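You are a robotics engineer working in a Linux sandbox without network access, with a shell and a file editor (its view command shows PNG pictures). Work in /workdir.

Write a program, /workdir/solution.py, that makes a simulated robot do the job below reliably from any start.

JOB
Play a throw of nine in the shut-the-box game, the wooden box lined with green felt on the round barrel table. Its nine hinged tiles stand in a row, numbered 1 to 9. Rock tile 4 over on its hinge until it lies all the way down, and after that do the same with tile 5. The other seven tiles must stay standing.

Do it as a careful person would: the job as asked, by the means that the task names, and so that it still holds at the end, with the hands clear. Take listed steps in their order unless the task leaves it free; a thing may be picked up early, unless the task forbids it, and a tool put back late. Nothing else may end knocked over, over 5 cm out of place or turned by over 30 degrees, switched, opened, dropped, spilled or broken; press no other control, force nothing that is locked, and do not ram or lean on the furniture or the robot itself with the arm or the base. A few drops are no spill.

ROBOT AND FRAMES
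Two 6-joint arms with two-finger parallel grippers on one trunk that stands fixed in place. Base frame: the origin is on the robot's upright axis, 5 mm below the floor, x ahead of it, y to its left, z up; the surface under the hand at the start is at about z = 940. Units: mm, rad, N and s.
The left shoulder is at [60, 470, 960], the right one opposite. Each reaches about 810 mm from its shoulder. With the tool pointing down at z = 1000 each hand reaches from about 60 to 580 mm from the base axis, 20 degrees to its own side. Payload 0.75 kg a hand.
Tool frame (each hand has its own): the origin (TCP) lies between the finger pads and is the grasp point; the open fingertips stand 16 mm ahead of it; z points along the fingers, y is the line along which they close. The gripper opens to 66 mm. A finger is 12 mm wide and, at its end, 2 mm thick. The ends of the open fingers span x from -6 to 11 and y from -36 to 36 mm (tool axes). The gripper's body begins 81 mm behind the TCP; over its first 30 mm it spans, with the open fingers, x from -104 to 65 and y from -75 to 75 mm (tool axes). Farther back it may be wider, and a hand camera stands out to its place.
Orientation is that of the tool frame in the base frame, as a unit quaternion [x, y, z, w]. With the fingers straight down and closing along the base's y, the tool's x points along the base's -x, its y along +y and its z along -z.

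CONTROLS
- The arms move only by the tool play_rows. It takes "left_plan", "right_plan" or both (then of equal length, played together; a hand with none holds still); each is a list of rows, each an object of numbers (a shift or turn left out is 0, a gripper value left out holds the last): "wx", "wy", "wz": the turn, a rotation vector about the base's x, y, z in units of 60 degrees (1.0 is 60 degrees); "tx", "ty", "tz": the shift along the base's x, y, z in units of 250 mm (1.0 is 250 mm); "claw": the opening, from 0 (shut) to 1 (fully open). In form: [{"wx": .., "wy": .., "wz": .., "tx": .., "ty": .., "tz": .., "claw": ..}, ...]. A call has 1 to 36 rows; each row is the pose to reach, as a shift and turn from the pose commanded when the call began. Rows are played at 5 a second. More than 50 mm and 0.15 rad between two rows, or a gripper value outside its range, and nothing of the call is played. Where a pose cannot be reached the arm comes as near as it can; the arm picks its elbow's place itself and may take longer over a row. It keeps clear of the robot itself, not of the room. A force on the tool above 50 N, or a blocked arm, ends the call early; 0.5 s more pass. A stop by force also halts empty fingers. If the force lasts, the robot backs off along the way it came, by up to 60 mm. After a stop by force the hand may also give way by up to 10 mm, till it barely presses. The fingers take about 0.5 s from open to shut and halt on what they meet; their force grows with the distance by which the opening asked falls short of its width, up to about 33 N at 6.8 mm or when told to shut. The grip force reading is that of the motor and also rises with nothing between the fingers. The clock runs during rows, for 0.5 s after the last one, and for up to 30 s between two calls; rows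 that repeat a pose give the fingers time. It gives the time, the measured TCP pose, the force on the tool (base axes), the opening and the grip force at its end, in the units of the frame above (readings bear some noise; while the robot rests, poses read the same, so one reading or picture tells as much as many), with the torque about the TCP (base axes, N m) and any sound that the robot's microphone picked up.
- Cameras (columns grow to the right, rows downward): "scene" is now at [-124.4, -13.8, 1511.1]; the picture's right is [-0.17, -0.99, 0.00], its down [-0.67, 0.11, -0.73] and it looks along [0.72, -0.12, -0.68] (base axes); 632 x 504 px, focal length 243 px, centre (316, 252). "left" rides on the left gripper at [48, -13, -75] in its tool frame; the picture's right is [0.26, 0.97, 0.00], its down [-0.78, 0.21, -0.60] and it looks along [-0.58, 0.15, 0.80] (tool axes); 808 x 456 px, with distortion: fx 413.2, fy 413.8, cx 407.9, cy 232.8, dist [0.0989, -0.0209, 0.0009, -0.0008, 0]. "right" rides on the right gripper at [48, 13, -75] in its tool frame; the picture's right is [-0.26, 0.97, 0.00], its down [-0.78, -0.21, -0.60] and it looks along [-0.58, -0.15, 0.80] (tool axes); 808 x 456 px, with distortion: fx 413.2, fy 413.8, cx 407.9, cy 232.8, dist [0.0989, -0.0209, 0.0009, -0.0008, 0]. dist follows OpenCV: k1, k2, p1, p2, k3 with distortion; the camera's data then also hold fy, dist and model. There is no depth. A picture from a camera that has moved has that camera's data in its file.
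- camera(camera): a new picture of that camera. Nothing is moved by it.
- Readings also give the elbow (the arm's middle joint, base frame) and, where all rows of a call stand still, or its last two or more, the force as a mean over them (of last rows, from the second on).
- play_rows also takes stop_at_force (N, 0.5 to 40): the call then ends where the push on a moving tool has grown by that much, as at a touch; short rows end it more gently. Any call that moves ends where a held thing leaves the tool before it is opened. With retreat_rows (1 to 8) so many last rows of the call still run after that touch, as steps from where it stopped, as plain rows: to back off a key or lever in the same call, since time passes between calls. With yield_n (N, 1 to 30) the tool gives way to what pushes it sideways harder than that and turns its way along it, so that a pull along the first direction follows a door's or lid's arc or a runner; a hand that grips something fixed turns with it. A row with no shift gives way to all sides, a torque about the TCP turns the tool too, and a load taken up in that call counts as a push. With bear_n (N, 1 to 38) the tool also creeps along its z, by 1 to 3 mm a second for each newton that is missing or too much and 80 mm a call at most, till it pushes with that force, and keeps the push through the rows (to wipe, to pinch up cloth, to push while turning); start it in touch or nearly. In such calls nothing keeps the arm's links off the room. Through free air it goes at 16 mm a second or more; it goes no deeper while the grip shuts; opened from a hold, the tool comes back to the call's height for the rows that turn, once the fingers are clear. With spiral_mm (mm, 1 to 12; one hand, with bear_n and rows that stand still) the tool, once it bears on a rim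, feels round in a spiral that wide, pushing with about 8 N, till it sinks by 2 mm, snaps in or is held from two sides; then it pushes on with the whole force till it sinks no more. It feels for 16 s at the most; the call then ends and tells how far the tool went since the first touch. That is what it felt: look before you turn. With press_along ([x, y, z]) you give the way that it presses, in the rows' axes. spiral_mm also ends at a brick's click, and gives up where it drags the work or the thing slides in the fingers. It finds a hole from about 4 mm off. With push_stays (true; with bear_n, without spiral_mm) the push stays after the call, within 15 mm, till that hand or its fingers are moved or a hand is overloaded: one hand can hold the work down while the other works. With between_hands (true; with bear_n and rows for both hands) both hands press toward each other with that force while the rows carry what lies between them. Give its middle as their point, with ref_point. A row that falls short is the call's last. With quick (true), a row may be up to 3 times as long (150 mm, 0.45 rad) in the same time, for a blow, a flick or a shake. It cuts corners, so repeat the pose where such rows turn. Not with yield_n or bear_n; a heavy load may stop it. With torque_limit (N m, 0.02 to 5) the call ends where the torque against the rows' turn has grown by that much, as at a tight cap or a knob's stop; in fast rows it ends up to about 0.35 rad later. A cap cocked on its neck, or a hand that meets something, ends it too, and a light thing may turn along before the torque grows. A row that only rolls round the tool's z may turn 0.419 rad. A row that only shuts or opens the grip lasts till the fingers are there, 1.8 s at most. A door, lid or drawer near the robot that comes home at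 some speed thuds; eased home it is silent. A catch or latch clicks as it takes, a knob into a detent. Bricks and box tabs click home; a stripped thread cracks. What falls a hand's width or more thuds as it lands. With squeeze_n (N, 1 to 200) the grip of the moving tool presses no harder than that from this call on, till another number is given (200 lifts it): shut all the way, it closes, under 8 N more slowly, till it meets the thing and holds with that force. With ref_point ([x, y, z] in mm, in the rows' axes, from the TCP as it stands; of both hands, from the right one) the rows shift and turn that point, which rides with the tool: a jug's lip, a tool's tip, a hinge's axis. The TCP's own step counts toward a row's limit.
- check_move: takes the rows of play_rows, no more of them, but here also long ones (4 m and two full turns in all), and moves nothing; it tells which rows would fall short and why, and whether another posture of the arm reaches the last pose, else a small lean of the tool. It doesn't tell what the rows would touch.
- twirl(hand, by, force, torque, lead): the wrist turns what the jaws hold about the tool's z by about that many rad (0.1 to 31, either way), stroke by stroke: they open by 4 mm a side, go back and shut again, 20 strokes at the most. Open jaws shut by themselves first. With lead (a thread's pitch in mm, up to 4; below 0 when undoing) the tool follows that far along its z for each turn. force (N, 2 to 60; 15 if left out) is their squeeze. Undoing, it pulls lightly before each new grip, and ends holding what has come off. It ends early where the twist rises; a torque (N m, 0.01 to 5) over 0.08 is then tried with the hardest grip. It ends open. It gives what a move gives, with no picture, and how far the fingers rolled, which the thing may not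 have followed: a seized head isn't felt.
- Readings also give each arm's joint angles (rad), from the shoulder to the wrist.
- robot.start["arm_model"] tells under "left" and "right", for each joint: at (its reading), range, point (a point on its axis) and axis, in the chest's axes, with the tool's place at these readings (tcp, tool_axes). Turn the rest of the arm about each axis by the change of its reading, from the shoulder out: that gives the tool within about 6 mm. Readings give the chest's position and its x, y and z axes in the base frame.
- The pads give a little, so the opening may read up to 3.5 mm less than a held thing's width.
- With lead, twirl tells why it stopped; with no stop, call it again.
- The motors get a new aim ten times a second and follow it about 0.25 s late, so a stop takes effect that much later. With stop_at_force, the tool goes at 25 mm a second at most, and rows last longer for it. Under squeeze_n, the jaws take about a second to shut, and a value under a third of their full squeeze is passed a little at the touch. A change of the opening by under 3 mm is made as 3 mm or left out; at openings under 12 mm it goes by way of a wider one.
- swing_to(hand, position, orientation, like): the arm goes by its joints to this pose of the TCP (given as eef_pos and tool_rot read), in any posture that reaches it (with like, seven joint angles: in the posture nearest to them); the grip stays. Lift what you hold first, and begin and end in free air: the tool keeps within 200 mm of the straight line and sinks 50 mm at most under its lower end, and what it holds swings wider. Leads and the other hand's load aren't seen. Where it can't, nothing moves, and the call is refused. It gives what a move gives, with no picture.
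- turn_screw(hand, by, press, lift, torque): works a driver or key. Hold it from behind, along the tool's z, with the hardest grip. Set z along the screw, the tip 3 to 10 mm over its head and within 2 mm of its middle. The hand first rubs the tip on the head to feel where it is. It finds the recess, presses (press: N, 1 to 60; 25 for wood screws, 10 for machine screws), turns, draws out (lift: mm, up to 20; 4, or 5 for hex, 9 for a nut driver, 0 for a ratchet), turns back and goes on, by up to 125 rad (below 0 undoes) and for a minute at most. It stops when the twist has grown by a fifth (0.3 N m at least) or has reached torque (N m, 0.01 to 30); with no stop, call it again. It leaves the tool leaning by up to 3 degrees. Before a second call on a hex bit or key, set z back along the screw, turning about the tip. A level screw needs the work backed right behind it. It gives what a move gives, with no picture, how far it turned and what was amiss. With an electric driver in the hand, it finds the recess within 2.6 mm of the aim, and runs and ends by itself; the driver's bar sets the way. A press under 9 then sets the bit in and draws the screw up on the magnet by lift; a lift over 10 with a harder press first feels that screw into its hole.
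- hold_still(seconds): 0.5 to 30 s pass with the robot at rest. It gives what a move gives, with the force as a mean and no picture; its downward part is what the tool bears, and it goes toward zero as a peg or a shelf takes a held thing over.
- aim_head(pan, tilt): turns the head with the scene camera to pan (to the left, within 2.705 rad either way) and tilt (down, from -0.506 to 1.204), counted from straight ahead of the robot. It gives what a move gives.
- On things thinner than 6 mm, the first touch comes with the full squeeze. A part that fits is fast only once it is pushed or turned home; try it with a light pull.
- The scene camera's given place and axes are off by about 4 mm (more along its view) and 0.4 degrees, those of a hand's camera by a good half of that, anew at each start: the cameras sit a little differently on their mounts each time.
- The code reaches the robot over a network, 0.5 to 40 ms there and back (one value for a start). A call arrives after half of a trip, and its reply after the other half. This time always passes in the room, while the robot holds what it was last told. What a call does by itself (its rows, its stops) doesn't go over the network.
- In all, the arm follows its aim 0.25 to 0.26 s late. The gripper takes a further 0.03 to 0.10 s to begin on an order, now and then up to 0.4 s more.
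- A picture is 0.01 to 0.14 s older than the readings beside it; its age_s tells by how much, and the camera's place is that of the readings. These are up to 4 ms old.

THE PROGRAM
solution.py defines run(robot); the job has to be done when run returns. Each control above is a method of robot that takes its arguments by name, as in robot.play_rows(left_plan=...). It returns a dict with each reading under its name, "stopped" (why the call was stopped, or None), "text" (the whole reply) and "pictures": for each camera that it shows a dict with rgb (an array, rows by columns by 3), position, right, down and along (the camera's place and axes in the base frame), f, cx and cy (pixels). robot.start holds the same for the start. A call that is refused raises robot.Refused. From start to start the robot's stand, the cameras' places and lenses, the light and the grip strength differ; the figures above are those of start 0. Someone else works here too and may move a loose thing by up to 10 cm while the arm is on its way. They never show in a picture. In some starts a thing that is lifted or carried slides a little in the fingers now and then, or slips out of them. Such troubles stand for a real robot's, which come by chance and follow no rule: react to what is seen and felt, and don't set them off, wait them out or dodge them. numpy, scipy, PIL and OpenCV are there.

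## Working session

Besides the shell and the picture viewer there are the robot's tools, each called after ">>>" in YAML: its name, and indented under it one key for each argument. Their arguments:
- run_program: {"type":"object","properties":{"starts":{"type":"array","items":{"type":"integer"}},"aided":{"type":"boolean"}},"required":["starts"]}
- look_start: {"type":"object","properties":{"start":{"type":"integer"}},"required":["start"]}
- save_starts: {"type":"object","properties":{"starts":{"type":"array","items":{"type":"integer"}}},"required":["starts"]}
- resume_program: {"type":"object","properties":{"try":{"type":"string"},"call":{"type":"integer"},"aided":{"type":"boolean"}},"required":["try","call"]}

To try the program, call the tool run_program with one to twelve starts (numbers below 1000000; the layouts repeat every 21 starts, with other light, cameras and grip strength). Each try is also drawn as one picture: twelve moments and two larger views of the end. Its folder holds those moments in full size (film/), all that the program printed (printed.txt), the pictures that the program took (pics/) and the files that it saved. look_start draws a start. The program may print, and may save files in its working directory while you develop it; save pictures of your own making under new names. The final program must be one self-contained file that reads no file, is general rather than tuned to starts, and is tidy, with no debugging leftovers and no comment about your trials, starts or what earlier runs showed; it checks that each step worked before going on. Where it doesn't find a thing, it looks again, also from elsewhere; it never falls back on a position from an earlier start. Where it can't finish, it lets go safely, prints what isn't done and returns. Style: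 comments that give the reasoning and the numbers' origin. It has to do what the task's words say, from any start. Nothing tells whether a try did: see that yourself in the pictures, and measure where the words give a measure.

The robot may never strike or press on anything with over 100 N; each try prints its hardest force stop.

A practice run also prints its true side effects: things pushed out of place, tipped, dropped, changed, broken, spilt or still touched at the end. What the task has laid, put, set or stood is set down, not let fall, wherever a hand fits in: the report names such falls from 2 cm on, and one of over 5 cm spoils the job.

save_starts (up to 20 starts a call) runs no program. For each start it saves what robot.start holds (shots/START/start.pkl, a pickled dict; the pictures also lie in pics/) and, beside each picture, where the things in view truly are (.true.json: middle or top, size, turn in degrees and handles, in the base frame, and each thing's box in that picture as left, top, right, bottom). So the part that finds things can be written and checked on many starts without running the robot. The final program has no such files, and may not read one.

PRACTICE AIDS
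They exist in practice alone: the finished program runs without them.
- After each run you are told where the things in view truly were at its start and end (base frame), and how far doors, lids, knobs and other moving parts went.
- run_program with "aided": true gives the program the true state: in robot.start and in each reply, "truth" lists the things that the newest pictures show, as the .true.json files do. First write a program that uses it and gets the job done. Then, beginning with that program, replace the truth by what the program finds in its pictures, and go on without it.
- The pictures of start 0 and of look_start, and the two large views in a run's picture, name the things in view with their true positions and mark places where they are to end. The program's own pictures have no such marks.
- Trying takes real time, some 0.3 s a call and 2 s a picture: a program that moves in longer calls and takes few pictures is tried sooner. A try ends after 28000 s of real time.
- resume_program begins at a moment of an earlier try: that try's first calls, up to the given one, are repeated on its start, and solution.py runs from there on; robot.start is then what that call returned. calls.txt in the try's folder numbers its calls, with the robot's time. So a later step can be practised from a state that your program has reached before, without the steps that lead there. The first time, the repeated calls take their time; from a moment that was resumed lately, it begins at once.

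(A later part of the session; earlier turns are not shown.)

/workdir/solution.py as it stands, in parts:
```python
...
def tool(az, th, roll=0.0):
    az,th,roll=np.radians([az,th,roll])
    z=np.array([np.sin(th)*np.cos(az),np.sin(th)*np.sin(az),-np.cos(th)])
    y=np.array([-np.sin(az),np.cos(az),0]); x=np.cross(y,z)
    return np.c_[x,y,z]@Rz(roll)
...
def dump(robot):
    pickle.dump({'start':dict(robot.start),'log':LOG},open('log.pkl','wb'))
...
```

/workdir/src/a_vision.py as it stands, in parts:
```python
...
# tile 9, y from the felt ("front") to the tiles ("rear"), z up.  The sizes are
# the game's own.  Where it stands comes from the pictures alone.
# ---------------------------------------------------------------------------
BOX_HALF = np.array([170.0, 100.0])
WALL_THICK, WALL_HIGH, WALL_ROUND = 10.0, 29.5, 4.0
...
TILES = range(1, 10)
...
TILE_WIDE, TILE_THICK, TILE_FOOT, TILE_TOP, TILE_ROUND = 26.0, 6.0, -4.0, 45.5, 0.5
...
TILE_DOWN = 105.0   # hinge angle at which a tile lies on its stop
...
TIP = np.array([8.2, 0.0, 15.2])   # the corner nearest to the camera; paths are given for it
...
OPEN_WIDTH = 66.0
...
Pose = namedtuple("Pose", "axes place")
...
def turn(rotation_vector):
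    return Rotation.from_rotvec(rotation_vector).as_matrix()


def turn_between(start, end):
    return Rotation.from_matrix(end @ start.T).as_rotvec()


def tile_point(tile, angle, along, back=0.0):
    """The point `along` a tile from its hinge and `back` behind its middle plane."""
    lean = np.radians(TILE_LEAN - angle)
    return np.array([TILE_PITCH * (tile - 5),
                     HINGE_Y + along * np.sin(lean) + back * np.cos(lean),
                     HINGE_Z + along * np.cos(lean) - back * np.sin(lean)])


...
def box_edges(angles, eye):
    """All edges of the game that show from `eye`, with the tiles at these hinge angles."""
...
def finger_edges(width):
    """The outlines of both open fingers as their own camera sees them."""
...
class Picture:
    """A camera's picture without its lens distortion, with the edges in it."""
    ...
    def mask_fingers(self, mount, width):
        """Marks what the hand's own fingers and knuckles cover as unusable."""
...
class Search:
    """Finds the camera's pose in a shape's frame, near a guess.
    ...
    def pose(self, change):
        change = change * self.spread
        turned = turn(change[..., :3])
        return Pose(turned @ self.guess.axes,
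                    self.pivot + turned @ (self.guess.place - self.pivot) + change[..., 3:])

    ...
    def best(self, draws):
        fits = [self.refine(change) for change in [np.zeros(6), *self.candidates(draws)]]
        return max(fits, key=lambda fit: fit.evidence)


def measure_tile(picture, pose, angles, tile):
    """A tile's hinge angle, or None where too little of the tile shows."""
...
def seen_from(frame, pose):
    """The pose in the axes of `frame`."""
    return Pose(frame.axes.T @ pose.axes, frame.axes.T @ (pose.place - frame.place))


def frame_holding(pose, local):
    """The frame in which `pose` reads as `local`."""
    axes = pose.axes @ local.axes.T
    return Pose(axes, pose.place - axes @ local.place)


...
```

```bash
cd /workdir; cat > src/b_arm.py <<'E'


# ---------------------------------------------------------------------------
# An arm
# ---------------------------------------------------------------------------
SHOULDERS = {"left": np.array([60.0, 470.0, 960.0]), "right": np.array([60.0, -470.0, 960.0])}
WRIST = np.array([0.0, 0.0, -200.0])   # the wrist's centre in the tool frame, from the arm model
UP = np.array([0.0, 0.0, 1.0])


def attitude(heading, tilt):
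    """Tool axes with the fingers tilted from straight down toward a heading (degrees).

    The fingers close level, and the camera rides on their low side.
    """
    return turn([0, 0, np.radians(heading)]) @ turn([0, np.pi - np.radians(tilt), 0])


class Arm:
    """Moves one fingertip in the base frame.

    The readings are off by millimetres and degrees, so pictures keep a
    correction up to date: `offset` for the tip and `twist` for the axes.
    """

    def __init__(self, robot, side):
        self.robot, self.side, self.shoulder = robot, side, SHOULDERS[side]
        self.offset, self.twist = np.zeros(3), np.eye(3)
        self.take_readings(robot.start)
        self.told_mount = seen_from(self.tool, Picture(robot.start["pictures"][side]).pose)
        self.mount = self.told_mount

    def take_readings(self, reply):
        self.tool = Pose(Rotation.from_quat(reply[self.side + "_tool_rot"]).as_matrix(),
                         np.array(reply[self.side + "_eef_pos"]))
        self.width = reply[self.side + "_grip_width"]

    @property
    def tip(self):
        return self.tool.place + self.tool.axes @ TIP + self.offset

    def camera_pose(self):
        axes = self.twist @ self.tool.axes
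        return Pose(axes @ self.mount.axes, self.tip + axes @ (self.mount.place - TIP))

    def correct(self, camera):
        """Takes on the correction by which the camera comes to lie where it was found."""
        true = frame_holding(camera, self.mount)
        self.offset = self.offset + true.place + true.axes @ TIP - self.tip
        self.twist = true.axes @ self.tool.axes.T

    def picture(self):
        picture = Picture(self.robot.camera(camera=self.side)["pictures"][self.side])
        self.tool = frame_holding(picture.pose, self.told_mount)   # it may have crept on since
        return picture

    def calibrate(self, picture):
        """Finds how the camera sits on its mount, by the open fingers' outlines."""
        guess = self.told_mount
        fit = Search(picture, lambda eye: finger_edges(OPEN_WIDTH), guess, guess.place,
                     [0.25] * 3 + [2.5] * 3).best(2000)
        if fit.share > 0.6:
            self.mount = fit.pose
        return fit.share > 0.6

    def bearing(self, point):
        return np.degrees(np.arctan2(*(point - self.shoulder)[1::-1]))

    def least_tilt(self, point, heading, least):
        """The steepest fingers, from `least` degrees on, with which the tip gets to the point.

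        The wrist reaches 605 mm from the shoulder.  Near that, joint friction reads
        as a large force, so the last 35 mm are only spent to avoid very flat fingers.
        """
        for tilt in range(least, 81):
            wrist = point - self.offset + attitude(heading, tilt) @ (WRIST - TIP)
            if np.linalg.norm(wrist - self.shoulder) <= np.interp(tilt, [40, 70], [570, 592]):
                return tilt
        raise Trouble(f"the {self.side} arm does not reach that far")

    def play(self, rows):
        reply = self.robot.play_rows(**{self.side + "_plan": rows})
        self.take_readings(reply)
        return reply

    def step(self, tip, axes):
        """Shifts the command by what the pose still lacks.

        Joint friction holds the tool up to 30 mm off its command.  Adding each
        remaining error to the command winds that up and never overshoots.
        """
        shift = tip - self.offset - axes @ TIP - self.tool.place
        rotation = turn_between(self.tool.axes, axes)
        # Rows may be 50 mm and 0.15 rad apart; small moves are near things and go slower.
        count = int(1 + max(np.linalg.norm(shift) / 35, np.linalg.norm(rotation) / 0.11,
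                            min(np.linalg.norm(shift) / 8, 4)))
        whole = np.r_[shift / 250, rotation / np.radians(60)]
        shares = [*np.arange(1, count + 1) / count, 1.0]
        return self.play([dict(zip(("tx", "ty", "tz", "wx", "wy", "wz"), (share * whole).tolist()))
                          for share in shares])

    def move(self, tip, axes, within=4.0):
        for _ in range(8):
            self.step(tip, axes)
            if np.linalg.norm(self.tip - tip) < within:
                return
        if np.linalg.norm(self.tip - tip) > within + 10:
            raise Trouble(f"the {self.side} hand is held up")

    def lift(self, height):
        """Raises the tip by turning the shoulder alone.

        The shoulder has the most friction.  Unless it is already on its way up,
        it lags when the arm draws back, and the tip dips by some 25 mm.
        """
        out = self.tool.place + self.tool.axes @ WRIST - self.shoulder
        hinge = np.cross(out, UP) / np.linalg.norm(out[:2])
        swing = turn(hinge * height / np.cross(hinge, self.tip - self.shoulder)[2])
        self.move(self.shoulder + swing @ (self.tip - self.shoulder), swing @ self.tool.axes,
                  within=height / 3)

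    def grip(self, width):
        if abs(self.width - width) > 3:
            self.play([{"claw": width / OPEN_WIDTH}] * 4)
E
cat > src/c_game.py <<'E'


# ---------------------------------------------------------------------------
# The job
# ---------------------------------------------------------------------------
THROW = (4, 5)
PARKED = {"left": np.array([270.0, 400.0, 1140.0]), "right": np.array([270.0, -400.0, 1140.0])}
# Tip (box frame), heading and tilt from which a hand's camera sees the whole row.
VIEWS = {"right": [([-145, -15, 115], 36, 30), ([-120, -55, 135], 45, 32)],
         "left": [([-135, 140, 105], -42, 33), ([-110, 175, 115], -50, 36)]}
WIDE, NARROW = [3] * 3 + [12] * 3, [1.2] * 3 + [4] * 3


class Trouble(Exception):
    """A step did not work out."""


class Game:
    def __init__(self, robot):
        self.robot = robot
        self.left, self.right = Arm(robot, "left"), Arm(robot, "right")
        self.angles = dict.fromkeys(TILES, 0.0)
        self.box = None

    def to_base(self, point):
        return self.box.place + self.box.axes @ np.asarray(point, float)

    def tip_of(self, arm):
        return self.box.axes.T @ (arm.tip - self.box.place)

    @property
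    def yaw(self):
        return np.degrees(np.arctan2(self.box.axes[1, 0], self.box.axes[0, 0]))

    # ----- seeing -----

    def park(self):
        for arm in (self.left, self.right):
            arm.move(PARKED[arm.side], attitude(0, 0), within=30)

    def find(self):
        self.park()
        for pan, tilt in ((-0.1, 0.68), (0.3, 0.8), (-0.5, 0.8)):
            self.robot.aim_head(pan=pan, tilt=tilt)
            picture = Picture(self.robot.camera(camera="scene")["pictures"]["scene"])
            box, fit = find_box(picture, self.angles)
            if fit.share > 0.35:
                self.box = box
                return
        raise Trouble("the game is not in view")

    def look(self, arm, spread, measure=()):
        picture = arm.picture()
        picture.mask_fingers(arm.mount, arm.width)
        angles = dict(self.angles)
        search = Search(picture, lambda eye: box_edges(angles, eye),
                        seen_from(self.box, arm.camera_pose()), self.tip_of(arm), spread)
        fit = search.best(20000 if spread is WIDE else 4000)
        found = {tile: measure_tile(picture, fit.pose, angles, tile) for tile in measure}
        found = {tile: angle for tile, angle in found.items() if angle is not None}
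        self.last = picture, fit, found
        if fit.share < 0.42 or fit.evidence < 30:
            return None
        self.angles.update(found)
        arm.correct(Pose(self.box.axes @ fit.pose.axes, self.to_base(fit.pose.place)))
        return found

    def survey(self, arm):
        for tip, heading, tilt in VIEWS[arm.side]:
            tip, heading = self.to_base(tip), self.yaw + heading
            arm.move(tip, attitude(heading, arm.least_tilt(tip, heading, tilt)), within=12)
            arm.grip(OPEN_WIDTH)
            if self.look(arm, WIDE, TILES) is not None:
                return
        raise Trouble("the game is not where it was")

    # ----- acting -----

    def hold(self):
        arm, x, y = self.right, -30.0, WALL_THICK / 2 - BOX_HALF[1]
        axes = attitude(self.yaw, arm.least_tilt(self.to_base([x, y, 55]), self.yaw, 30))
        arm.move(self.to_base([x - 40, y, 85]), axes, within=8)
        self.look(arm, NARROW)
        arm.move(self.to_base([x - 15, y, 50]), axes)
        self.look(arm, NARROW)
        arm.grip(36)
        arm.move(self.to_base([x, y, 16]), axes, within=2.5)
        arm.grip(0)
        if abs(arm.width - WALL_THICK) > 4:
            raise Trouble("the fingers missed the front wall")

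    def let_go(self):
        arm = self.right
        arm.grip(36)
        arm.lift(20)
        arm.lift(50)

    def tip_over(self, tile):
        arm = self.left
        x = tile_point(tile, 0, 0)[0] + (4.0 if self.angles[tile - 1] < 60 else 0.0)
        heading = arm.bearing(self.to_base([x, 50, 60])) - 12
        for goal in (50, 40, 32):
            end = tile_point(tile, goal, 42, 5)[1]
            tilt = arm.least_tilt(self.to_base([x, end, 60]), heading, 42)
            if tilt <= {50: 52, 40: 60, 32: 90}[goal]:
                break
        axes = attitude(heading, tilt)

        def path(y):
            return self.to_base([x, y, np.interp(y, [62, 84, 100], [60, 53, 55])])

        arm.move(self.to_base([x - 45, 160, 85]), axes, within=10)
        arm.grip(0)
        self.look(arm, NARROW)
        arm.move(self.to_base([x - 18, 122, 62]), axes, within=5)
        self.look(arm, NARROW)
        arm.move(path(100), axes, within=3)
        self.look(arm, NARROW, [tile])
        for count in range(24):
            y = self.tip_of(arm)[1]
            if y < end or self.angles[tile] >= goal:
                break
            arm.step(path(y - 5), axes)
            if count % 2:
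                self.look(arm, NARROW, [tile])
        arm.lift(15)
        arm.move(arm.tip - 50 * axes[:, 2] + 20 * UP, axes, within=15)

    def press(self, tile):
        arm = self.right
        start = self.angles[tile]
        heading = arm.bearing(self.to_base(tile_point(tile, start, TILE_TOP)))

        def go(point, within=None):
            point = self.to_base(point)
            axes = attitude(heading, arm.least_tilt(point, heading, 40))
            arm.move(point, axes, within) if within else arm.step(point, axes)

        def hook(angle):
            return tile_point(tile, angle, TILE_TOP, TILE_THICK / 2) + [1.5, 9, -3]

        go(hook(start) + [-28, -25, 35], 8)
        arm.grip(0)
        self.look(arm, NARROW, [tile])
        go(hook(self.angles[tile]) + [0, 0, 16], 3)
        self.look(arm, NARROW, [tile])
        go(hook(self.angles[tile]) + [0, 0, 6], 3)
        arc = np.arange(self.angles[tile], TILE_DOWN + 1)
        points = np.array([hook(angle) for angle in arc])
        still = 0
        for count in range(30):
            before = self.tip_of(arm)
            angle = arc[np.linalg.norm(points - before, axis=1).argmin()]
            go(hook(angle + 8))
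            still = still + 1 if np.linalg.norm(self.tip_of(arm) - before) < 1.5 else 0
            if count % 3 == 2:
                self.look(arm, NARROW, [tile])
            if still >= (3 if angle > 95 else 7):
                break
        arm.lift(20)
        arm.lift(50)

    def play(self):
        for arm in (self.left, self.right):
            arm.calibrate(Picture(self.robot.start["pictures"][arm.side]))
        self.find()
        self.survey(self.right)
        for tile in THROW:
            for _ in range(4):
                if self.angles[tile] < 22:
                    self.hold()
                    self.survey(self.left)
                    self.tip_over(tile)
                    self.left.move(PARKED["left"], attitude(0, 0), within=30)
                    self.let_go()
                else:
                    self.press(tile)
                self.survey(self.right)
                if self.angles[tile] > TILE_DOWN - 4:
                    break
        self.park()


def run(robot):
    Game(robot).play()
E
cat > dev/trace.py <<'E'


# ======== development tracing ========
import pickle, time
np.set_printoptions(precision=1, suppress=True, linewidth=200)
_N={'one':1,'two':2,'three':3,'four':4,'five':5,'six':6,'seven':7,'eight':8,'nine':9}
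_S={'truth':{},'log':[],'game':None,'box':None}
def _truth(r):
    for x in r.get('truth') or []:
        if 'tile' in x['name']: _S['truth'][_N[x['name'].split()[1]]]=x['now']
        if x['name']=='dice game': _S['box']=(x['centre'][:2],x['yaw'])
def _t(): return str({k:v for k,v in sorted(_S['truth'].items()) if abs(v)>.15})+' '+str(_S['box']) if _S['box'] else ''
_play=Arm.play
def _p(self,rows):
    r=_play(self,rows); _truth(r); g=_S['game']
    d=np.array([rows[-1].get(k,0) for k in('tx','ty','tz')])*250
    print('   ',self.side[0],'d',d,'tip',g.tip_of(self) if g.box else self.tip,'w',self.width,'F',np.array(r[self.side+'_wrist_force']).round(),'q',r[self.side+'_joint angles'][1],r[self.side+'_joint angles'][3],r['stopped'] or '',_t())
    return r
Arm.play=_p
_look=Game.look
def _l(self,arm,spread,measure=(),*a,**k):
    o,tw,A,t=arm.offset.copy(),arm.twist.copy(),dict(self.angles),time.process_time(); g=seen_from(self.box,arm.camera_pose()); tip=self.tip_of(arm)
    out=_look(self,arm,spread,measure,*a,**k); p,f,found=self.last; i=len(_S['log'])
    print('LOOK',i,arm.side,'OK' if out is not None else 'FAIL','ev %.0f share %.2f'%(f.evidence,f.share),'doff',self.box.axes.T@(arm.offset-o),'off',arm.offset,'twist',np.degrees(turn_between(np.eye(3),arm.twist)),'tip',self.tip_of(arm),{n:found.get(n) for n in measure if abs(found.get(n,9))>1},_t(),'%.1fs'%(time.process_time()-t))
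    _S['log'].append(dict(side=arm.side,shot=_S['shot'],mount=tuple(arm.mount),width=arm.width,guess=tuple(g),tip=tip,spread=list(spread),angles=A,truth=dict(_S['truth']),fit=tuple(f.pose),measure=list(measure),ok=out is not None))
    return out
Game.look=_l
def _wrap(name):
    f=getattr(Game,name)
    def w(self,*a,**k):
        print('==',name,*[getattr(x,'side',x) for x in a]); return f(self,*a,**k)
    setattr(Game,name,w)
for _n in('find','survey','hold','let_go','tip_over','press','park','stand_up','withdraw'):
    if hasattr(Game,_n): _wrap(_n)
_init=Game.__init__
def _i(self,robot): _S['game']=self; _init(self,robot)
Game.__init__=_i
_cal=Arm.calibrate
def _c(self,p):
    r=_cal(self,p); print('CAL',self.side,r,self.mount.place-self.told_mount.place); return r
Arm.calibrate=_c
_fb=find_box
def find_box(p,a):
    b,f=_fb(p,a); print('FIND',b.place,np.degrees(np.arctan2(b.axes[1,0],b.axes[0,0])).round(1),'ev %.0f share %.2f'%(f.evidence,f.share),_t()); return b,f
class _Proxy:
    def __init__(s,r): s._r=r; s.n=0
    def __getattr__(s,k): return getattr(s._r,k)
    def camera(s,camera):
        r=s._r.camera(camera=camera); _truth(r); s.n+=1; _S['shot']=dict({k:v for k,v in r['pictures'][camera].items() if k!='rgb'},n=s.n); return r
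_run=run
def run(robot):
    _truth(robot.start)
    try: _run(_Proxy(robot))
    finally: pickle.dump(_S['log'],open('log.pkl','wb'))
E
cat > dev/build.sh <<'E'
cd /workdir; cat src/a_vision.py src/b_arm.py src/c_game.py > solution.py
[ "$1" = final ] || cat dev/trace.py >> solution.py
python3 -c "import solution" && rm -rf __pycache__
E
sh dev/build.sh; python3 - <<'E'
import sys; sys.path[:0]=['/workdir','/workdir/dev']
import solution as S, head, numpy as np
print(np.abs(S.attitude(40,30)-head.tool(40,30)).max())
E
```

```text
1.1102230246251565e-16
```

>>> run_program:
  starts: [1]
  aided: true

```text
start 1: the program ran to its end; ended at 274 s after 196 calls; force stops 0; side effects: none; picture: runs/008_start1/film.png
truly, at the start (base frame, mm): number four tile middle [577.0, -9.0, 981.0], turned to -0.0 degrees (shut 0.0, open 105.0); number five tile middle [611.0, -7.0, 981.0], turned to -0.0 degrees (shut 0.0, open 105.0); cork coaster middle [410.0, 237.0, 940.0], turned -178.0 degrees; number one tile middle [475.0, -13.0, 981.0], turned to -0.0 degrees (shut 0.0, open 105.0); number two tile middle [509.0, -12.0, 981.0], turned to -0.0 degrees (shut 0.0, open 105.0); number three tile middle [543.0, -10.0, 981.0], turned to -0.0 degrees (shut 0.0, open 105.0); die middle [576.0, -126.0, 955.0], turned -153.0 degrees; dice game middle [614.0, -75.0, 954.0], turned 2.0 degrees; number six tile middle [645.0, -6.0, 981.0], turned to -0.0 degrees (shut 0.0, open 105.0)
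truly, at the end (base frame, mm): number four tile middle [579.0, -44.0, 963.0], turned to 105.0 degrees (shut 0.0, open 105.0); number five tile middle [613.0, -43.0, 963.0], turned to 105.0 degrees (shut 0.0, open 105.0); cork coaster middle [410.0, 237.0, 940.0], turned -178.0 degrees; table menu middle [648.0, 297.0, 1017.0], turned -148.0 degrees
truly, parts that move: number four tile turns from 0 (shut) to 105 (open) degrees: -0 at the start, -0 to 105 on the way, 105 at the end; number five tile turns from 0 (shut) to 105 (open) degrees: -0 at the start, -0 to 105 on the way, 105 at the end; number one tile turns from 0 (shut) to 105 (open) degrees: -0 at the start, -0 to -0 on the way, -0 at the end; number two tile turns from 0 (shut) to 105 (open) degrees: -0 at the start, -0 to -0 on the way, -0 at the end; number three tile turns from 0 (shut) to 105 (open) degrees: -0 at the start, -0 to -0 on the way, -0 at the end; number six tile turns from 0 (shut) to 105 (open) degrees: -0 at the start, -0 to -0 on the way, -0 at the end; number seven tile turns from 0 (shut) to 105 (open) degrees: -0 at the start, -0 to -0 on the way, -0 at the end; number eight tile turns from 0 (shut) to 105 (open) degrees: -0 at the start, -0 to -0 on the way, -0 at the end
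 105.0} ([614.0, -82.0], 2.0)
    r d [-0.5 -1.2 -6.2] tip [ 2.1 24.8 28.6] w 0.0 F [14. 12. 25.] q 0.749 0.867  {4: 105.0, 5: 105.0} ([614.0, -82.0], 2.0)
LOOK 41 right OK ev 122 share 0.66 doff [-0.1 -0.2 -0.1] off [-10.1  21.6   1.8] twist [ 0.5 -2.7 -0.6] tip [ 1.9 24.7 29.1] {5: 104.5} {4: 105.0, 5: 105.0} ([614.0, -82.0], 2.0) 1.7s
    r d [-0.2 -1.  -5.8] tip [ 1.6 25.  28.5] w 0.0 F [20. 17. 30.] q 0.749 0.867  {4: 105.0, 5: 105.0} ([614.0, -82.0], 2.0)
    r d [ 0.1 -1.4 -6. ] tip [ 1.7 25.1 28.5] w 0.0 F [13. 11. 29.] q 0.749 0.867  {4: 105.0, 5: 105.0} ([614.0, -82.0], 2.0)
    r d [-0.8 -0.5 19.9] tip [-0.8 23.  28.8] w 0.0 F [14. 12. 21.] q 0.74 0.878  {4: 105.0, 5: 105.0} ([614.0, -82.0], 2.0)
    r d [ 1.4  1.6 19.5] tip [-1.8 21.3 28.9] w 0.0 F [19. 14. 18.] q 0.73 0.897  {4: 105.0, 5: 105.0} ([614.0, -82.0], 2.0)
    r d [ 2.4  3.3 19.4] tip [-2.4 20.5 29.5] w 0.0 F [-14.  -8.   3.] q 0.731 0.888  {4: 105.0, 5: 105.0} ([614.0, -82.0], 2.0)
    r d [ 2.8  4.1 18.8] tip [ 1.8 23.1 38.7] w 0.0 F [-16. -11.  -4.] q 0.733 0.866  {4: 105.0, 5: 105.0} ([614.0, -82.0], 2.0)
    r d [-0.9  1.6  9.7] tip [ 2.3 24.3 40.4] w 0.0 F [-3. -3. -2.] q 0.733 0.866  {4: 105.0, 5: 105.0} ([614.0, -82.0], 2.0)
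    r d [-1.2  0.4  8.1] tip [ 2.2 25.4 40.6] w 0.0 F [14.  8.  1.] q 0.733 0.866  {4: 105.0, 5: 105.0} ([614.0, -82.0], 2.0)
    r d [-1.  -0.7  7.9] tip [ 2.2 25.8 43.1] w 0.0 F [16. 11. -1.] q 0.73 0.866  {4: 105.0, 5: 105.0} ([614.0, -82.0], 2.0)
    r d [-3.7 -2.5 49.5] tip [ 1.  25.4 90.2] w 0.0 F [ -2.  -2. -10.] q 0.674 0.843  {4: 105.0, 5: 105.0} ([614.0, -82.0], 2.0)
== survey right
    r d [-139.1  -45.2   25.9] tip [-141.8  -13.6  132.1] w 0.0 F [16. 14.  5.] q 0.297 1.19  {4: 105.0, 5: 105.0} ([614.0, -82.0], 2.0)
    r d [ -2.7  -1.3 -17.1] tip [-147.4  -15.7  118.9] w 0.0 F [14. 10.  5.] q 0.293 1.227  {4: 105.0, 5: 105.0} ([614.0, -82.0], 2.0)
    r d [0 0 0] tip [-147.8  -15.7  118.3] w 65.8 F [16. 13.  6.] q 0.293 1.229  {4: 105.0, 5: 105.0} ([614.0, -82.0], 2.0)
LOOK 42 right OK ev 289 share 0.76 doff [ 6.6 -7.8 -0. ] off [-3.1 14.3  1.8] twist [ 0.3 -3.3 -1.1] tip [-141.4  -23.8  118.6] {4: 106.0, 5: 106.0, 8: 1.5} {4: 105.0, 5: 105.0} ([614.0, -82.0], 2.0) 2.2s
== park
    l d [ 3.3 -4.2 -0.4] tip [-316.7  494.5  202.9] w 0.0 F [0. 1. 1.] q -0.37 1.632  {4: 105.0, 5: 105.0} ([614.0, -82.0], 2.0)
    r d [-193.3 -294.4   81.7] tip [-357.1 -308.   217.3] w 65.8 F [11.  4. 10.] q -0.379 1.583  {4: 105.0, 5: 105.0} ([614.0, -82.0], 2.0)
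```

```bash
cd /workdir; cut -c1-230 runs/008_start1/printed.txt | sed 's/ (\[/ (/; s/, 2.0)//' | head -130
```

```text
CAL left True [-0.1  4.2  0.6]
CAL right True [-2.6  1.3  1.1]
== find
== park
    l d [ 12.4 282.3   5.7] tip [ 274.3  401.3 1141.9] w 66.0 F [11. -4.  9.] q -0.363 1.611  {} (614.0, -75.0]
    r d [  22.6 -262.2  -15.9] tip [ 270.9 -401.7 1142.1] w 66.0 F [ 9.  4. 10.] q -0.37 1.616  {} (614.0, -75.0]
FIND [611.7 -73.7 937.6] 3.2 ev 77 share 0.61 {} (614.0, -75.0]
== survey right
    r d [188.2 304.7 -87.3] tip [-150.5  -18.4  108.6] w 66.0 F [-14. -12.  -6.] q 0.307 1.232  {} (614.0, -75.0]
LOOK 0 right OK ev 285 share 0.76 doff [-3.1  7.9  2.1] off [-3.5  7.7  2.1] twist [ 0.4 -3.2 -1.5] tip [-153.6  -10.6  111.1] {} {} (614.0, -75.0] 2.3s
== hold
    r d [ 87.9 -79.3 -26.1] tip [-69.7 -91.7  86.2] w 66.0 F [-19. -14.  -9.] q 0.45 1.096  {} (614.0, -75.0]
LOOK 1 right OK ev 90 share 0.79 doff [1.2 1.9 1.8] off [-2.5  9.6  3.9] twist [ 0.4 -4.4 -1.1] tip [-68.3 -89.7  88.7] {} {} (614.0, -75.0] 1.0s
    r d [ 23.6  -4.1 -38.6] tip [-45.6 -96.4  50.3] w 66.0 F [-12.  -8.  -2.] q 0.527 1.093  {} (614.0, -75.0]
LOOK 2 right OK ev 75 share 0.76 doff [ 0.3  1.1 -0.4] off [-2.3 10.8  3.5] twist [ 0.3 -4.4 -0.7] tip [-45.2 -95.3  50.4] {} {} (614.0, -75.0] 1.4s
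    r d [0 0 0] tip [-45.2 -95.2  49.8] w 36.0 F [-10.  -5.  -0.] q 0.527 1.093  {} (614.0, -75.0]
    r d [ 15.1   0.9 -33.8] tip [-28.8 -93.9  19.2] w 36.0 F [-2. -0.  5.] q 0.59 1.091  {} (614.0, -75.0]
    r d [-1.1 -1.1 -3.2] tip [-28.7 -94.7  16.6] w 36.0 F [4. 4. 7.] q 0.59 1.1  {} (614.0, -75.0]
    r d [0 0 0] tip [-28.3 -95.5  16.3] w 9.8 F [4. 3. 7.] q 0.59 1.1  {} (615.0, -73.0]
== survey left
    l d [ 185.3 -342.1  -97.2] tip [-142.3  145.8  100.9] w 66.0 F [-13.  16.  -8.] q 0.368 1.182  {} (615.0, -73.0]
LOOK 3 left OK ev 259 share 0.70 doff [-6.8 -6.   0.8] off [-6.5 -6.3  0.8] twist [-0.8 -1.4 -1.3] tip [-148.9  139.9  101.5] {8: None} {} (615.0, -73.0] 2.3s
== tip_over 4
    l d [ 69.3  29.6 -18.1] tip [-75.  153.3  83.6] w 66.0 F [10. -6.  6.] q 0.361 1.433  {} (615.0, -73.0]
    l d [0 0 0] tip [-73.8 154.   83.7] w 0.0 F [ 1. -1. -1.] q 0.361 1.436  {} (615.0, -73.0]
LOOK 4 left OK ev 254 share 0.68 doff [2.9 6.2 1. ] off [-4.   0.   1.7] twist [ 0.  -2.5  0.8] tip [-70.8 160.   84.3] {} {} (615.0, -73.0] 1.2s
    l d [ 24.8 -36.8 -22.2] tip [-49.5 126.2  63.9] w 0.0 F [-18.  13.  -3.] q 0.508 1.265  {} (615.0, -73.0]
LOOK 5 left OK ev 251 share 0.70 doff [ 0.4 -0.1  0.2] off [-3.6 -0.1  2. ] twist [ 0.  -2.4  0.6] tip [-49.1 125.6  64.1] {} {} (615.0, -73.0] 0.7s
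    l d [ 20.5 -24.6  -9.1] tip [-29.9 100.7  53.1] w 0.0 F [-20.  14.  -3.] q 0.634 1.087  {} (615.0, -73.0]
LOOK 6 left OK ev 255 share 0.70 doff [-0.1 -0.   0.3] off [-3.7 -0.1  2.3] twist [-0.1 -2.4  0.4] tip [-29.7 100.2  53. ] {} {} (615.0, -73.0] 1.2s
    l d [ 0.  -4.9  1.4] tip [-28.9  95.2  55.7] w 0.0 F [-22.  15.  -4.] q 0.649 1.054  {} (615.0, -73.0]
    l d [-0.7 -5.1 -1.8] tip [-30.3  90.8  54.1] w 0.0 F [-22.  17.  -4.] q 0.663 1.03  {} (615.0, -73.0]
LOOK 7 left OK ev 264 share 0.71 doff [ 0.2 -0.6  0. ] off [-3.4 -0.6  2.3] twist [-0.2 -2.4  0.4] tip [-30.1  90.2  53.8] {} {} (615.0, -73.0] 1.6s
    l d [ 0.3 -4.9 -0.7] tip [-30.3  85.1  51.9] w 0.0 F [-19.  14.  -3.] q 0.677 1.012  {} (615.0, -73.0]
    l d [ 0.5 -5.   2.3] tip [-26.9  83.2  51. ] w 0.0 F [-23.  20.  -5.] q 0.693 0.99  {4: 0.8} (615.0, -73.0]
LOOK 8 left OK ev 270 share 0.71 doff [-0.3  0.7  0.1] off [-3.7  0.1  2.4] twist [-0.3 -2.4  0.2] tip [-27.1  83.8  51.1] {} {4: 0.8} (615.0, -73.0] 1.6s
    l d [-2.6 -5.1  3.6] tip [-27.6  82.5  53.5] w 0.0 F [-22.  20.  -6.] q 0.695 0.979  {4: 3.9} (615.0, -73.0]
    l d [-2.  -5.   1.5] tip [-29.3  77.   59.5] w 0.0 F [-24.  21.  -5.] q 0.698 0.953  {4: 10.8} (615.0, -73.0]
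LOOK 9 left OK ev 225 share 0.64 doff [-0.1 -0.8 -0.1] off [-3.8 -0.8  2.4] twist [-0.3 -2.4  0.3] tip [-29.1  75.9  59.2] {4: 11.0} {4: 10.8} (615.0, -73.0] 1.7s
    l d [-0.5 -5.  -2. ] tip [-29.3  72.4  60.4] w 0.0 F [-20.  20.  -2.] q 0.709 0.937  {4: 15.4} (615.0, -73.0]
    l d [-0.3 -5.2 -2. ] tip [-29.4  66.8  60.9] w 0.0 F [-22.  21.  -4.] q 0.731 0.888  {4: 22.8} (615.0, -73.0]
LOOK 10 left OK ev 214 share 0.64 doff [ 0.1 -0.5 -0. ] off [-3.7 -1.2  2.3] twist [-0.4 -2.4  0.2] tip [-29.   66.1  60.5] {4: 22.5} {4: 22.8} (615.0, -73.0] 1.6s
    l d [-0.7 -5.  -0.6] tip [-29.3  61.3  60.6] w 0.0 F [-21.  21.  -4.] q 0.747 0.86  {4: 29.0} (615.0, -73.0]
    l d [-0.4 -5.  -0.5] tip [-29.5  56.8  60.1] w 0.0 F [-21.  22.  -4.] q 0.77 0.82  {4: 35.0} (615.0, -73.0]
LOOK 11 left OK ev 195 share 0.61 doff [-0.2 -0.1 -0.1] off [-3.9 -1.3  2.2] twist [-0.4 -2.4 -0. ] tip [-29.4  56.8  60. ] {4: 37.0} {4: 35.0} (615.0, -73.0] 1.6s
    l d [-0.4 -5.   0. ] tip [-30.8  50.7  58.3] w 0.0 F [-21.  22.  -4.] q 0.787 0.792  {4: 43.0} (615.0, -73.0]
    l d [ 1.  -4.9  1.6] tip [-31.2  45.1  56.9] w 0.0 F [-3.  6.  3.] q 0.813 0.747  {4: 50.4} (615.0, -73.0]
LOOK 12 left OK ev 170 share 0.58 doff [-0.2  0.3  0.1] off [-4.1 -1.   2.3] twist [-0.3 -2.3 -0.2] tip [-31.4  45.1  56.8] {4: 52.0} {4: 50.4} (615.0, -73.0] 1.5s
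    l d [-0.9  0.8 14.8] tip [-33.4  43.   59.7] w 0.0 F [-4.  8. -1.] q 0.813 0.737  {4: 50.9} (615.0, -73.0]
    l d [ 1.  3. 12.] tip [-32.7  42.2  60.8] w 0.0 F [ 25. -18.   4.] q 0.813 0.74  {4: 51.1} (615.0, -73.0]
    l d [ 0.4  3.7 11. ] tip [-33.4  42.2  65.5] w 0.0 F [ 18. -15.  -2.] q 0.806 0.74  {4: 51.2} (615.0, -73.0]
    l d [1.1 3.6 6.3] tip [-34.8  43.4  74.1] w 0.0 F [ 27. -24.   3.] q 0.789 0.747  {4: 51.2} (615.0, -73.0]
    l d [-22.7  33.1  49.5] tip [-52.7  76.  127.6] w 0.0 F [ 24. -20.   5.] q 0.614 0.876  {4: 51.2} (615.0, -73.0]
    l d [-272.3  394.5   74.5] tip [-313.7  494.7  233.2] w 0.0 F [ 7. -4.  6.] q -0.347 1.501  {4: 51.2} (615.0, -73.0]
    l d [ -0.3  -2.3 -31. ] tip [-315.7  494.4  202.3] w 0.0 F [ 9. -4. 12.] q -0.374 1.634  {4: 51.2} (615.0, -73.0]
== let_go
    r d [0 0 0] tip [-28.2 -95.4  16.2] w 35.8 F [0. 2. 4.] q 0.59 1.1  {4: 51.2} (615.0, -73.0]
    r d [-0.6 -0.4 20. ] tip [-28.4 -95.6  15.8] w 35.8 F [15. 11.  0.] q 0.59 1.101  {4: 51.2} (615.0, -73.0]
    r d [-0.4 -0.2 20.4] tip [-28.6 -95.8  30.9] w 35.8 F [10.  5. -4.] q 0.564 1.105  {4: 51.2} (615.0, -73.0]
    r d [-3.5 -2.3 49.8] tip [-29.6 -96.5  78.5] w 35.8 F [-1. -2. -9.] q 0.492 1.091  {4: 51.2} (615.0, -73.0]
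== survey right
    r d [-118.2   75.6   36.7] tip [-142.3  -14.1  122. ] w 35.8 F [ 5.  5. -5.] q 0.314 1.194  {4: 51.2} (615.0, -73.0]
    r d [0 0 0] tip [-142.6  -14.2  123.2] w 65.8 F [ 9.  8. -1.] q 0.312 1.194  {4: 51.2} (615.0, -73.0]
LOOK 13 right OK ev 250 share 0.74 doff [-2.2 -5.  -1.7] off [-4.2  5.7  1.8] twist [ 0.5 -3.2 -1.6] tip [-144.6  -19.1  122. ] {4: 50.5, 7: 2.0, 8: 2.0, 9: 3.5} {4: 51.2} (615.0, -73.0] 2.2s
== press 4
    r d [ 79.1  45.7 -27.6] tip [-68.   22.6 107.7] w 65.8 F [-19. -15.  -6.] q 0.525 0.972  {4: 51.2} (615.0, -73.0]
    r d [  7.6   1.6 -13. ] tip [-58.8  23.9  96.1] w 65.8 F [-20. -17.  -8.] q 0.565 0.942  {4: 51.2} (615.0, -73.0]
    r d [0 0 0] tip [-58.4  23.9  96.4] w 0.0 F [-6. -4.  1.] q 0.567 0.939  {4: 51.2} (615.0, -73.0]
LOOK 14 right OK ev 139 share 0.69 doff [-2.5  5.5  3.5] off [-7.  11.   5.3] twist [-0.4 -2.2 -1.2] tip [-60.9  29.4 100.2] {4: 50.5} {4: 51.2} (615.0, -73.0] 1.2s
    r d [ 26.3  19.8 -24.8] tip [-34.1  46.7  73.6] w 0.0 F [-8. -5.  2.] q 0.66 0.895  {4: 51.2} (615.0, -73.0]
    r d [1.4 1.9 2.1] tip [-31.3  48.8  75.6] w 0.0 F [-22. -19.  -7.] q 0.674 0.867  {4: 51.2} (615.0, -73.0]
LOOK 15 right OK ev 135 share 0.67 doff [-2.4  0.  -2. ] off [-9.4 10.9  3.3] twist [ 1.  -2.6 -0.8] tip [-33.9  48.9  74. ] {4: 50.5} {4: 51.2} (615.0, -73.0] 1.6s
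    r d [ 1.4 -0.4 -8.3] tip [-31.8  50.4  71.5] w 0.0 F [4. 4. 7.] q 0.679 0.871  {4: 51.2} (615.0, -73.0]
    r d [-0.5 -1.8 -5.7] tip [-32.   48.1  60.7] w 0.0 F [-3. -2.  3.] q 0.679 0.902  {4: 51.2} (615.0, -73.0]
    r d [-0.5  0.4  5. ] tip [-32.7  47.5  60.5] w 0.0 F [-20. -15.  -8.] q 0.679 0.901  {4: 51.2} (615.0, -73.0]
    r d [0.1 1.  5.2] tip [-32.8  47.9  65.4] w 0.0 F [-19. -16.  -8.] q 0.679 0.883  {4: 51.2} (615.0, -73.0]
    r d [ 1.  -4.5 -8.8] tip [-33.6  44.9  62.7] w 0.0 F [-18. -14.  -6.] q 0.682 0.878  {4: 51.2} (615.0, -73.0]
    r d [ 1.4 -3.  -7.1] tip [-32.5  43.4  60.4] w 0.0 F [8. 8. 9.] q 0.682 0.887  {4: 51.2} (615.0, -73.0]
    r d [ 0.3 -3.4 -6.3] tip [-31.   41.4  57.5] w 0.0 F [15. 13. 12.] q 0.682 0.897  {4: 55.9} (615.0, -73.0]
LOOK 16 right OK ev 108 share 0.60 doff [-1.   1.5  2. ] off [-10.5  12.3   5.3] twist [ 0.5 -2.4 -0.5] tip [-32.   42.8  59.6] {4: 53.0} {4: 56.3} (615.0, -73.0] 1.6s
    r d [ 0.  -3.3 -5.9] tip [-32.5  37.8  54.5] w 0.0 F [-6. -4.  3.] q 0.684 0.897  {4: 65.4} (615.0, -73.0]
    r d [ 0.6 -3.3 -6. ] tip [-34.4  34.6  46.5] w 0.0 F [-20. -13.  -2.] q 0.693 0.895  {4: 79.1} (615.0, -73.0]
    r d [ 2.3 -4.7 -4.5] tip [-33.2  31.3  44.7] w 0.0 F [0. 3. 7.] q 0.696 0.894  {4: 84.2} (615.0, -73.0]
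LOOK 17 right OK ev 78 share 0.53 doff [ 1.3 -2.2 -3.3] off [-9.1 10.2  2. ] twist [ 1.4 -3.2 -1. ] tip [-31.8  29.2  41.8] {4: 86.5} {4: 84.2} (615.0, -73.0] 1.6s
    r d [-0.5 -2.4 -5.5] tip [-32.2  26.7  34.8] w 0.0 F [ 6.  7. 10.] q 0.695 0.913  {4: 94.7} (615.0, -73.0]
    r d [-0.3 -2.3 -6.2] tip [-31.4  24.8  28.7] w 0.0 F [14. 14. 14.] q 0.684 0.958  {4: 105.0} (615.0, -73.0]
    r d [-0.9 -1.2 -6.3] tip [-30.2  24.6  28.7] w 0.0 F [2. 2. 7.] q 0.684 0.962  {4: 105.0} (615.0, -73.0]
LOOK 18 right OK ev 67 share 0.56 doff [0.2 1.2 0.2] off [-9.  11.4  2.2] twist [ 0.6 -2.8 -0.5] tip [-30.3  25.6  29.2] {4: 105.5} {4: 105.0} (615.0, -73.0] 1.7s
    r d [-2.  -2.1 -5.9] tip [-31.6  23.4  28.9] w 0.0 F [16. 14. 17.] q 0.67 0.986  {4: 105.0} (615.0, -73.0]
    r d [-0.7  0.2 -6.5] tip [-31.7  23.3  28.9] w 0.0 F [-4. -2. 13.] q 0.67 0.986  {4: 105.0} (615.0, -73.0]
    r d [-0.6  0.4 -6.5] tip [-33.   23.8  29. ] w 0.0 F [-14.  -7.  11.] q 0.672 0.981  {4: 105.0} (615.0, -73.0]
LOOK 19 right OK ev 102 share 0.59 doff [-0.4 -0.2  0.6] off [-9.3 11.2  2.8] twist [-0.2 -2.7 -0.6] tip [-33.4  23.8  30.1] {4: 106.0} {4: 105.0} (615.0, -73.0] 1.6s
    r d [ 1.  -0.  -6.9] tip [-31.2  24.3  29.7] w 0.0 F [-16. -12.  12.] q 0.682 0.963  {4: 105.0} (615.0, -73.0]
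    r d [-1.1 -0.7 -6.5] tip [-29.2  24.4  29.4] w 0.0 F [ 1.  1. 20.] q 0.682 0.967  {4: 105.0} (615.0, -73.0]
    r d [-2.9 -0.9 -6.1] tip [-30.5  25.5  29.4] w 0.0 F [ 9. 10. 23.] q 0.681 0.969  {4: 105.0} (615.0, -73.0]
LOOK 20 right OK ev 110 share 0.62 doff [-0.3  0.7 -0.4] off [-9.7 11.9  2.4] twist [ 0.1 -2.6 -0.5] tip [-30.7  26.2  29.4] {4: 106.0} {4: 105.0} (615.0, -73.0] 1.7s
    r d [-1.4 -2.6 -6.2] tip [-31.4  25.9  28.8] w 0.0 F [16. 15. 28.] q 0.679 0.972  {4: 105.0} (615.0, -73.0]
    r d [-0.7 -2.2 -5.6] tip [-31.9  25.9  28.9] w 0.0 F [22. 20. 33.] q 0.677 0.974  {4: 105.0} (615.0, -73.0]
    r d [-0.3 -2.2 -5.7] tip [-31.8  25.2  28.9] w 0.0 F [18. 17. 33.] q 0.677 0.974  {4: 105.0} (615.0, -73.0]
LOOK 21 right OK ev 108 share 0.61 doff [-0.1  0.2  0.1] off [-9.8 12.1  2.5] twist [ 0.3 -2.5 -0.5] tip [-31.8  25.4  29.3] {4: 106.0} {4: 105.0} (615.0, -73.0] 1.9s
    r d [-0.8 -0.6 19.9] tip [-34.2  24.2  29.2] w 0.0 F [23. 21. 25.] q 0.67 0.983  {4: 105.0} (615.0, -74.0]
    r d [ 1.4  0.7 20. ] tip [-37.3  20.9  29.4] w 0.0 F [17. 18. 18.] q 0.656 1.004  {4: 105.0} (612.0, -77.0], 3.0)
    r d [ 4.2  4.1 19.7] tip [-37.7  20.6  29.3] w 0.0 F [-10.  -6.   4.] q 0.654 1.007  {4: 105.0} (612.0, -78.0], 3.0)
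    r d [ 4.6  4.4 19.8] tip [-33.1  18.8  35.2] w 0.0 F [-15. -11.  -3.] q 0.658 0.984  {4: 105.0} (612.0, -78.0], 3.0)
    r d [ 0.1  6.  14. ] tip [-31.9  23.8  42.8] w 0.0 F [-15. -12.  -6.] q 0.658 0.969  {4: 105.0} (612.0, -78.0], 3.0)
    r d [-0.5  1.1  6.5] tip [-31.4  26.9  45.3] w 0.0 F [-1.  1. -0.] q 0.658 0.967  {4: 105.0} (612.0, -78.0], 3.0)
    r d [-3.8 -2.9 49.5] tip [-31.9  26.3  78.1] w 0.0 F [ 4.  3. -5.] q 0.614 0.958  {4: 105.0} (612.0, -78.0], 3.0)
    r d [-2.6 -1.8 16.9] tip [-33.1  26.   96.6] w 0.0 F [ 8.  6. -2.] q 0.59 0.951  {4: 105.0} (612.0, -78.0], 3.0)
== survey right
    r d [-105.6  -44.1   19.3] tip [-142.6  -13.6  130.1] w 0.0 F [16. 13.  5.] q 0.318 1.166  {4: 105.0} (612.0, -78.0], 3.0)
    r d [ -1.9  -1.3 -15.1] tip [-146.9  -15.8  119.3] w 0.0 F [14. 13.  8.] q 0.318 1.192  {4: 105.0} (612.0, -78.0], 3.0)
    r d [0 0 0] tip [-146.9  -15.8  119.3] w 65.8 F [12. 11.  6.] q 0.318 1.192  {4: 105.0} (612.0, -78.0], 3.0)
LOOK 22 right OK ev 279 share 0.76 doff [ 8.4 -1.8 -0.5] off [-1.3 10.7  2. ] twist [ 0.6 -3.3 -1.9] tip [-138.5  -17.7  119.3] {4: 106.0, 7: 2.0} {4: 105.0} (612.0, -78.0], 3.0) 2.2s
== hold
    r d [ 72.6 -73.1 -34.3] tip [-75.3 -96.4  92.9] w 65.8 F [-17. -14.  -8.] q 0.396 1.166  {4: 105.0} (612.0, -78.0], 3.0)
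    r d [ 5.5  1.7 -7.9] tip [-69.  -96.2  85.6] w 65.8 F [-18. -13.  -8.] q 0.431 1.127  {4: 105.0} (612.0, -78.0], 3.0)
LOOK 23 right OK ev 84 share 0.78 doff [1.2 2.  1.5] off [-0.2 12.8  3.6] twist [ 0.5 -4.4 -1.2] tip [-67.8 -94.3  87.4] {} {4: 105.0} (612.0, -78.0], 3.0) 1.2s
    r d [ 22.9   0.5 -37.4] tip [-46.3 -95.8  50. ] w 65.8 F [-18. -12.  -4.] q 0.517 1.107  {4: 105.0} (612.0, -78.0], 3.0)
LOOK 24 right OK ev 73 share 0.75 doff [ 0.3  0.9 -0.2] off [ 0.  13.6  3.4] twist [ 0.3 -4.4 -0.9] tip [-46.  -94.7  50.1] {} {4: 105.0} (612.0, -78.0], 3.0) 1.4s
    r d [0 0 0] tip [-44.5 -94.   50.5] w 35.8 F [-0.  0.  3.] q 0.517 1.108  {4: 105.0} (612.0, -78.0], 3.0)
    r d [ 14.5  -0.2 -34.5] tip [-28.6 -94.7  21.4] w 35.8 F [4. 3. 6.] q 0.572 1.114  {4: 105.0} (612.0, -78.0], 3.0)
    r d [-1.3 -0.3 -5.4] tip [-30.2 -95.1  14. ] w 35.8 F [6. 5. 6.] q 0.572 1.136  {4: 105.0} (612.0, -78.0], 3.0)
    r d [0 0 0] tip [-30.1 -96.   14. ] w 9.8 F [-19. -12.  -1.] q 0.574 1.134  {4: 105.0} (612.0, -76.0], 3.0)
== survey left
    l d [ 191.  -342.6  -95.3] tip [-140.6  144.8   96.8] w 0.0 F [-14.  14.  -6.] q 0.384 1.178  {4: 105.0} (612.0, -76.0], 3.0)
    l d [0 0 0] tip [-139.8  143.2   97.9] w 65.8 F [-13.  14.  -7.] q 0.384 1.178  {4: 105.0} (612.0, -76.0], 3.0)
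LOOK 25 left OK ev 268 share 0.69 doff [ 1.1 -1.6 -1.5] off [-3.  -2.5  0.8] twist [-0.7 -1.5 -1.5] tip [-138.6  141.6   96. ] {4: 105.5} {4: 105.0} (612.0, -76.0], 3.0) 2.1s
== tip_over 5
    l d [ 88.   30.  -13.5] tip [-46.2 156.3  92. ] w 65.8 F [ 3. -2.  6.] q 0.391 1.426  {4: 105.0} (612.0, -76.0], 3.0)
    l d [0 0 0] tip [-45.8 156.   90.9] w 0.0 F [ 4. -2.  6.] q 0.393 1.431  {4: 105.0} (612.0, -76.0], 3.0)
```

View /workdir/runs/008_start1/film.png

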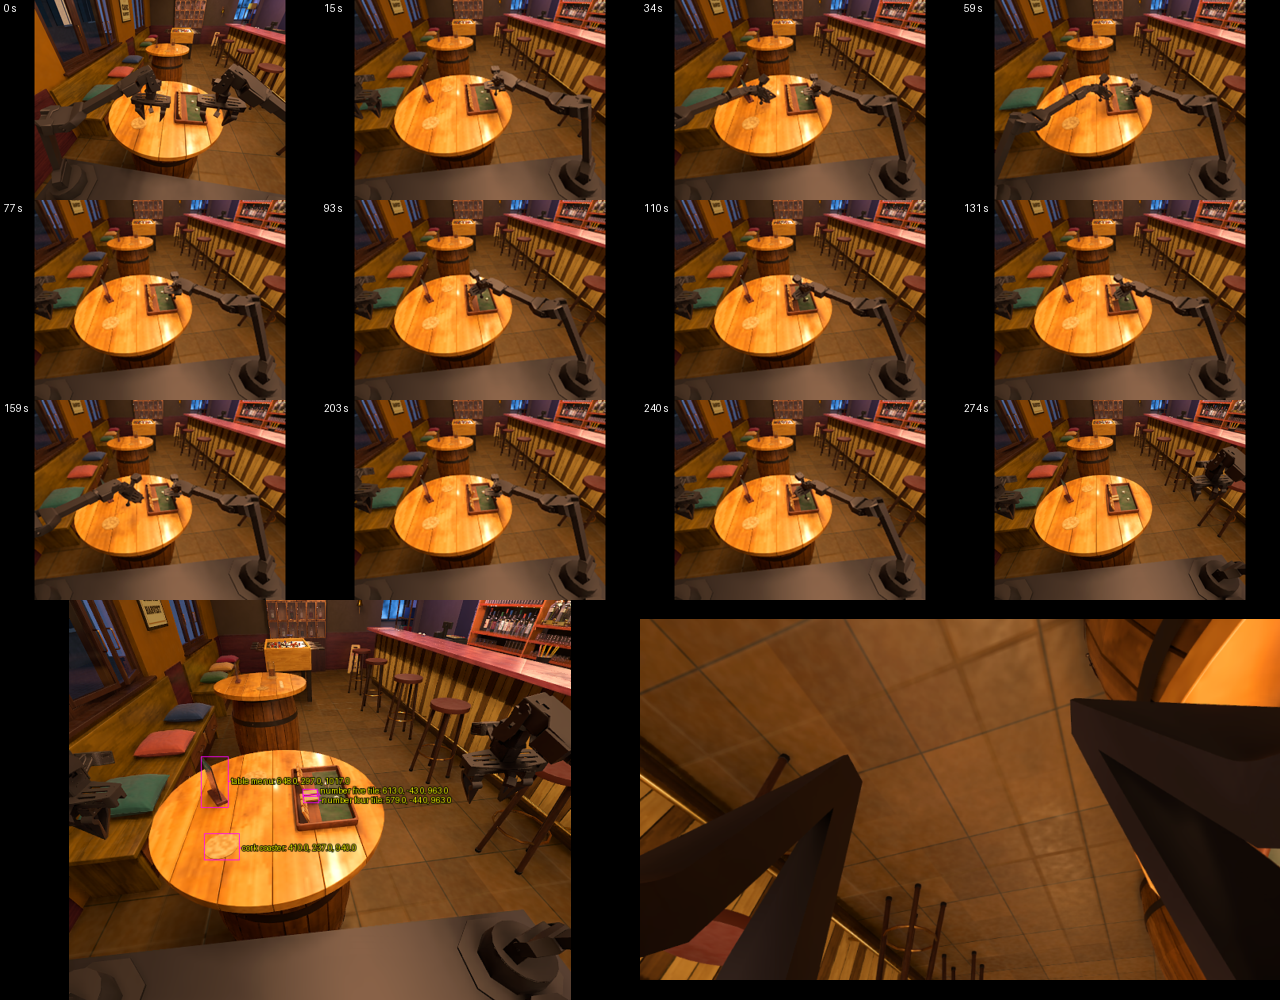

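```bash
cd /workdir; python3 - <<'E'
s=open('src/c_game.py').read()
s=s.replace('''            still = still + 1 if np.linalg.norm(self.tip_of(arm) - before) < 1.5 else 0
            if count % 3 == 2:
                self.look(arm, NARROW, [tile])
            if still >= (3 if angle > 95 else 7):
                break
''','''            still = still + 1 if before[2] - self.tip_of(arm)[2] < 1 else 0
            if still >= (2 if angle > 92 else 7):
                break
            if count % 3 == 2:
                self.look(arm, NARROW, [tile])
''')
open('src/c_game.py','w').write(s)
E
sh dev/build.sh
```

```text
(no output)
```

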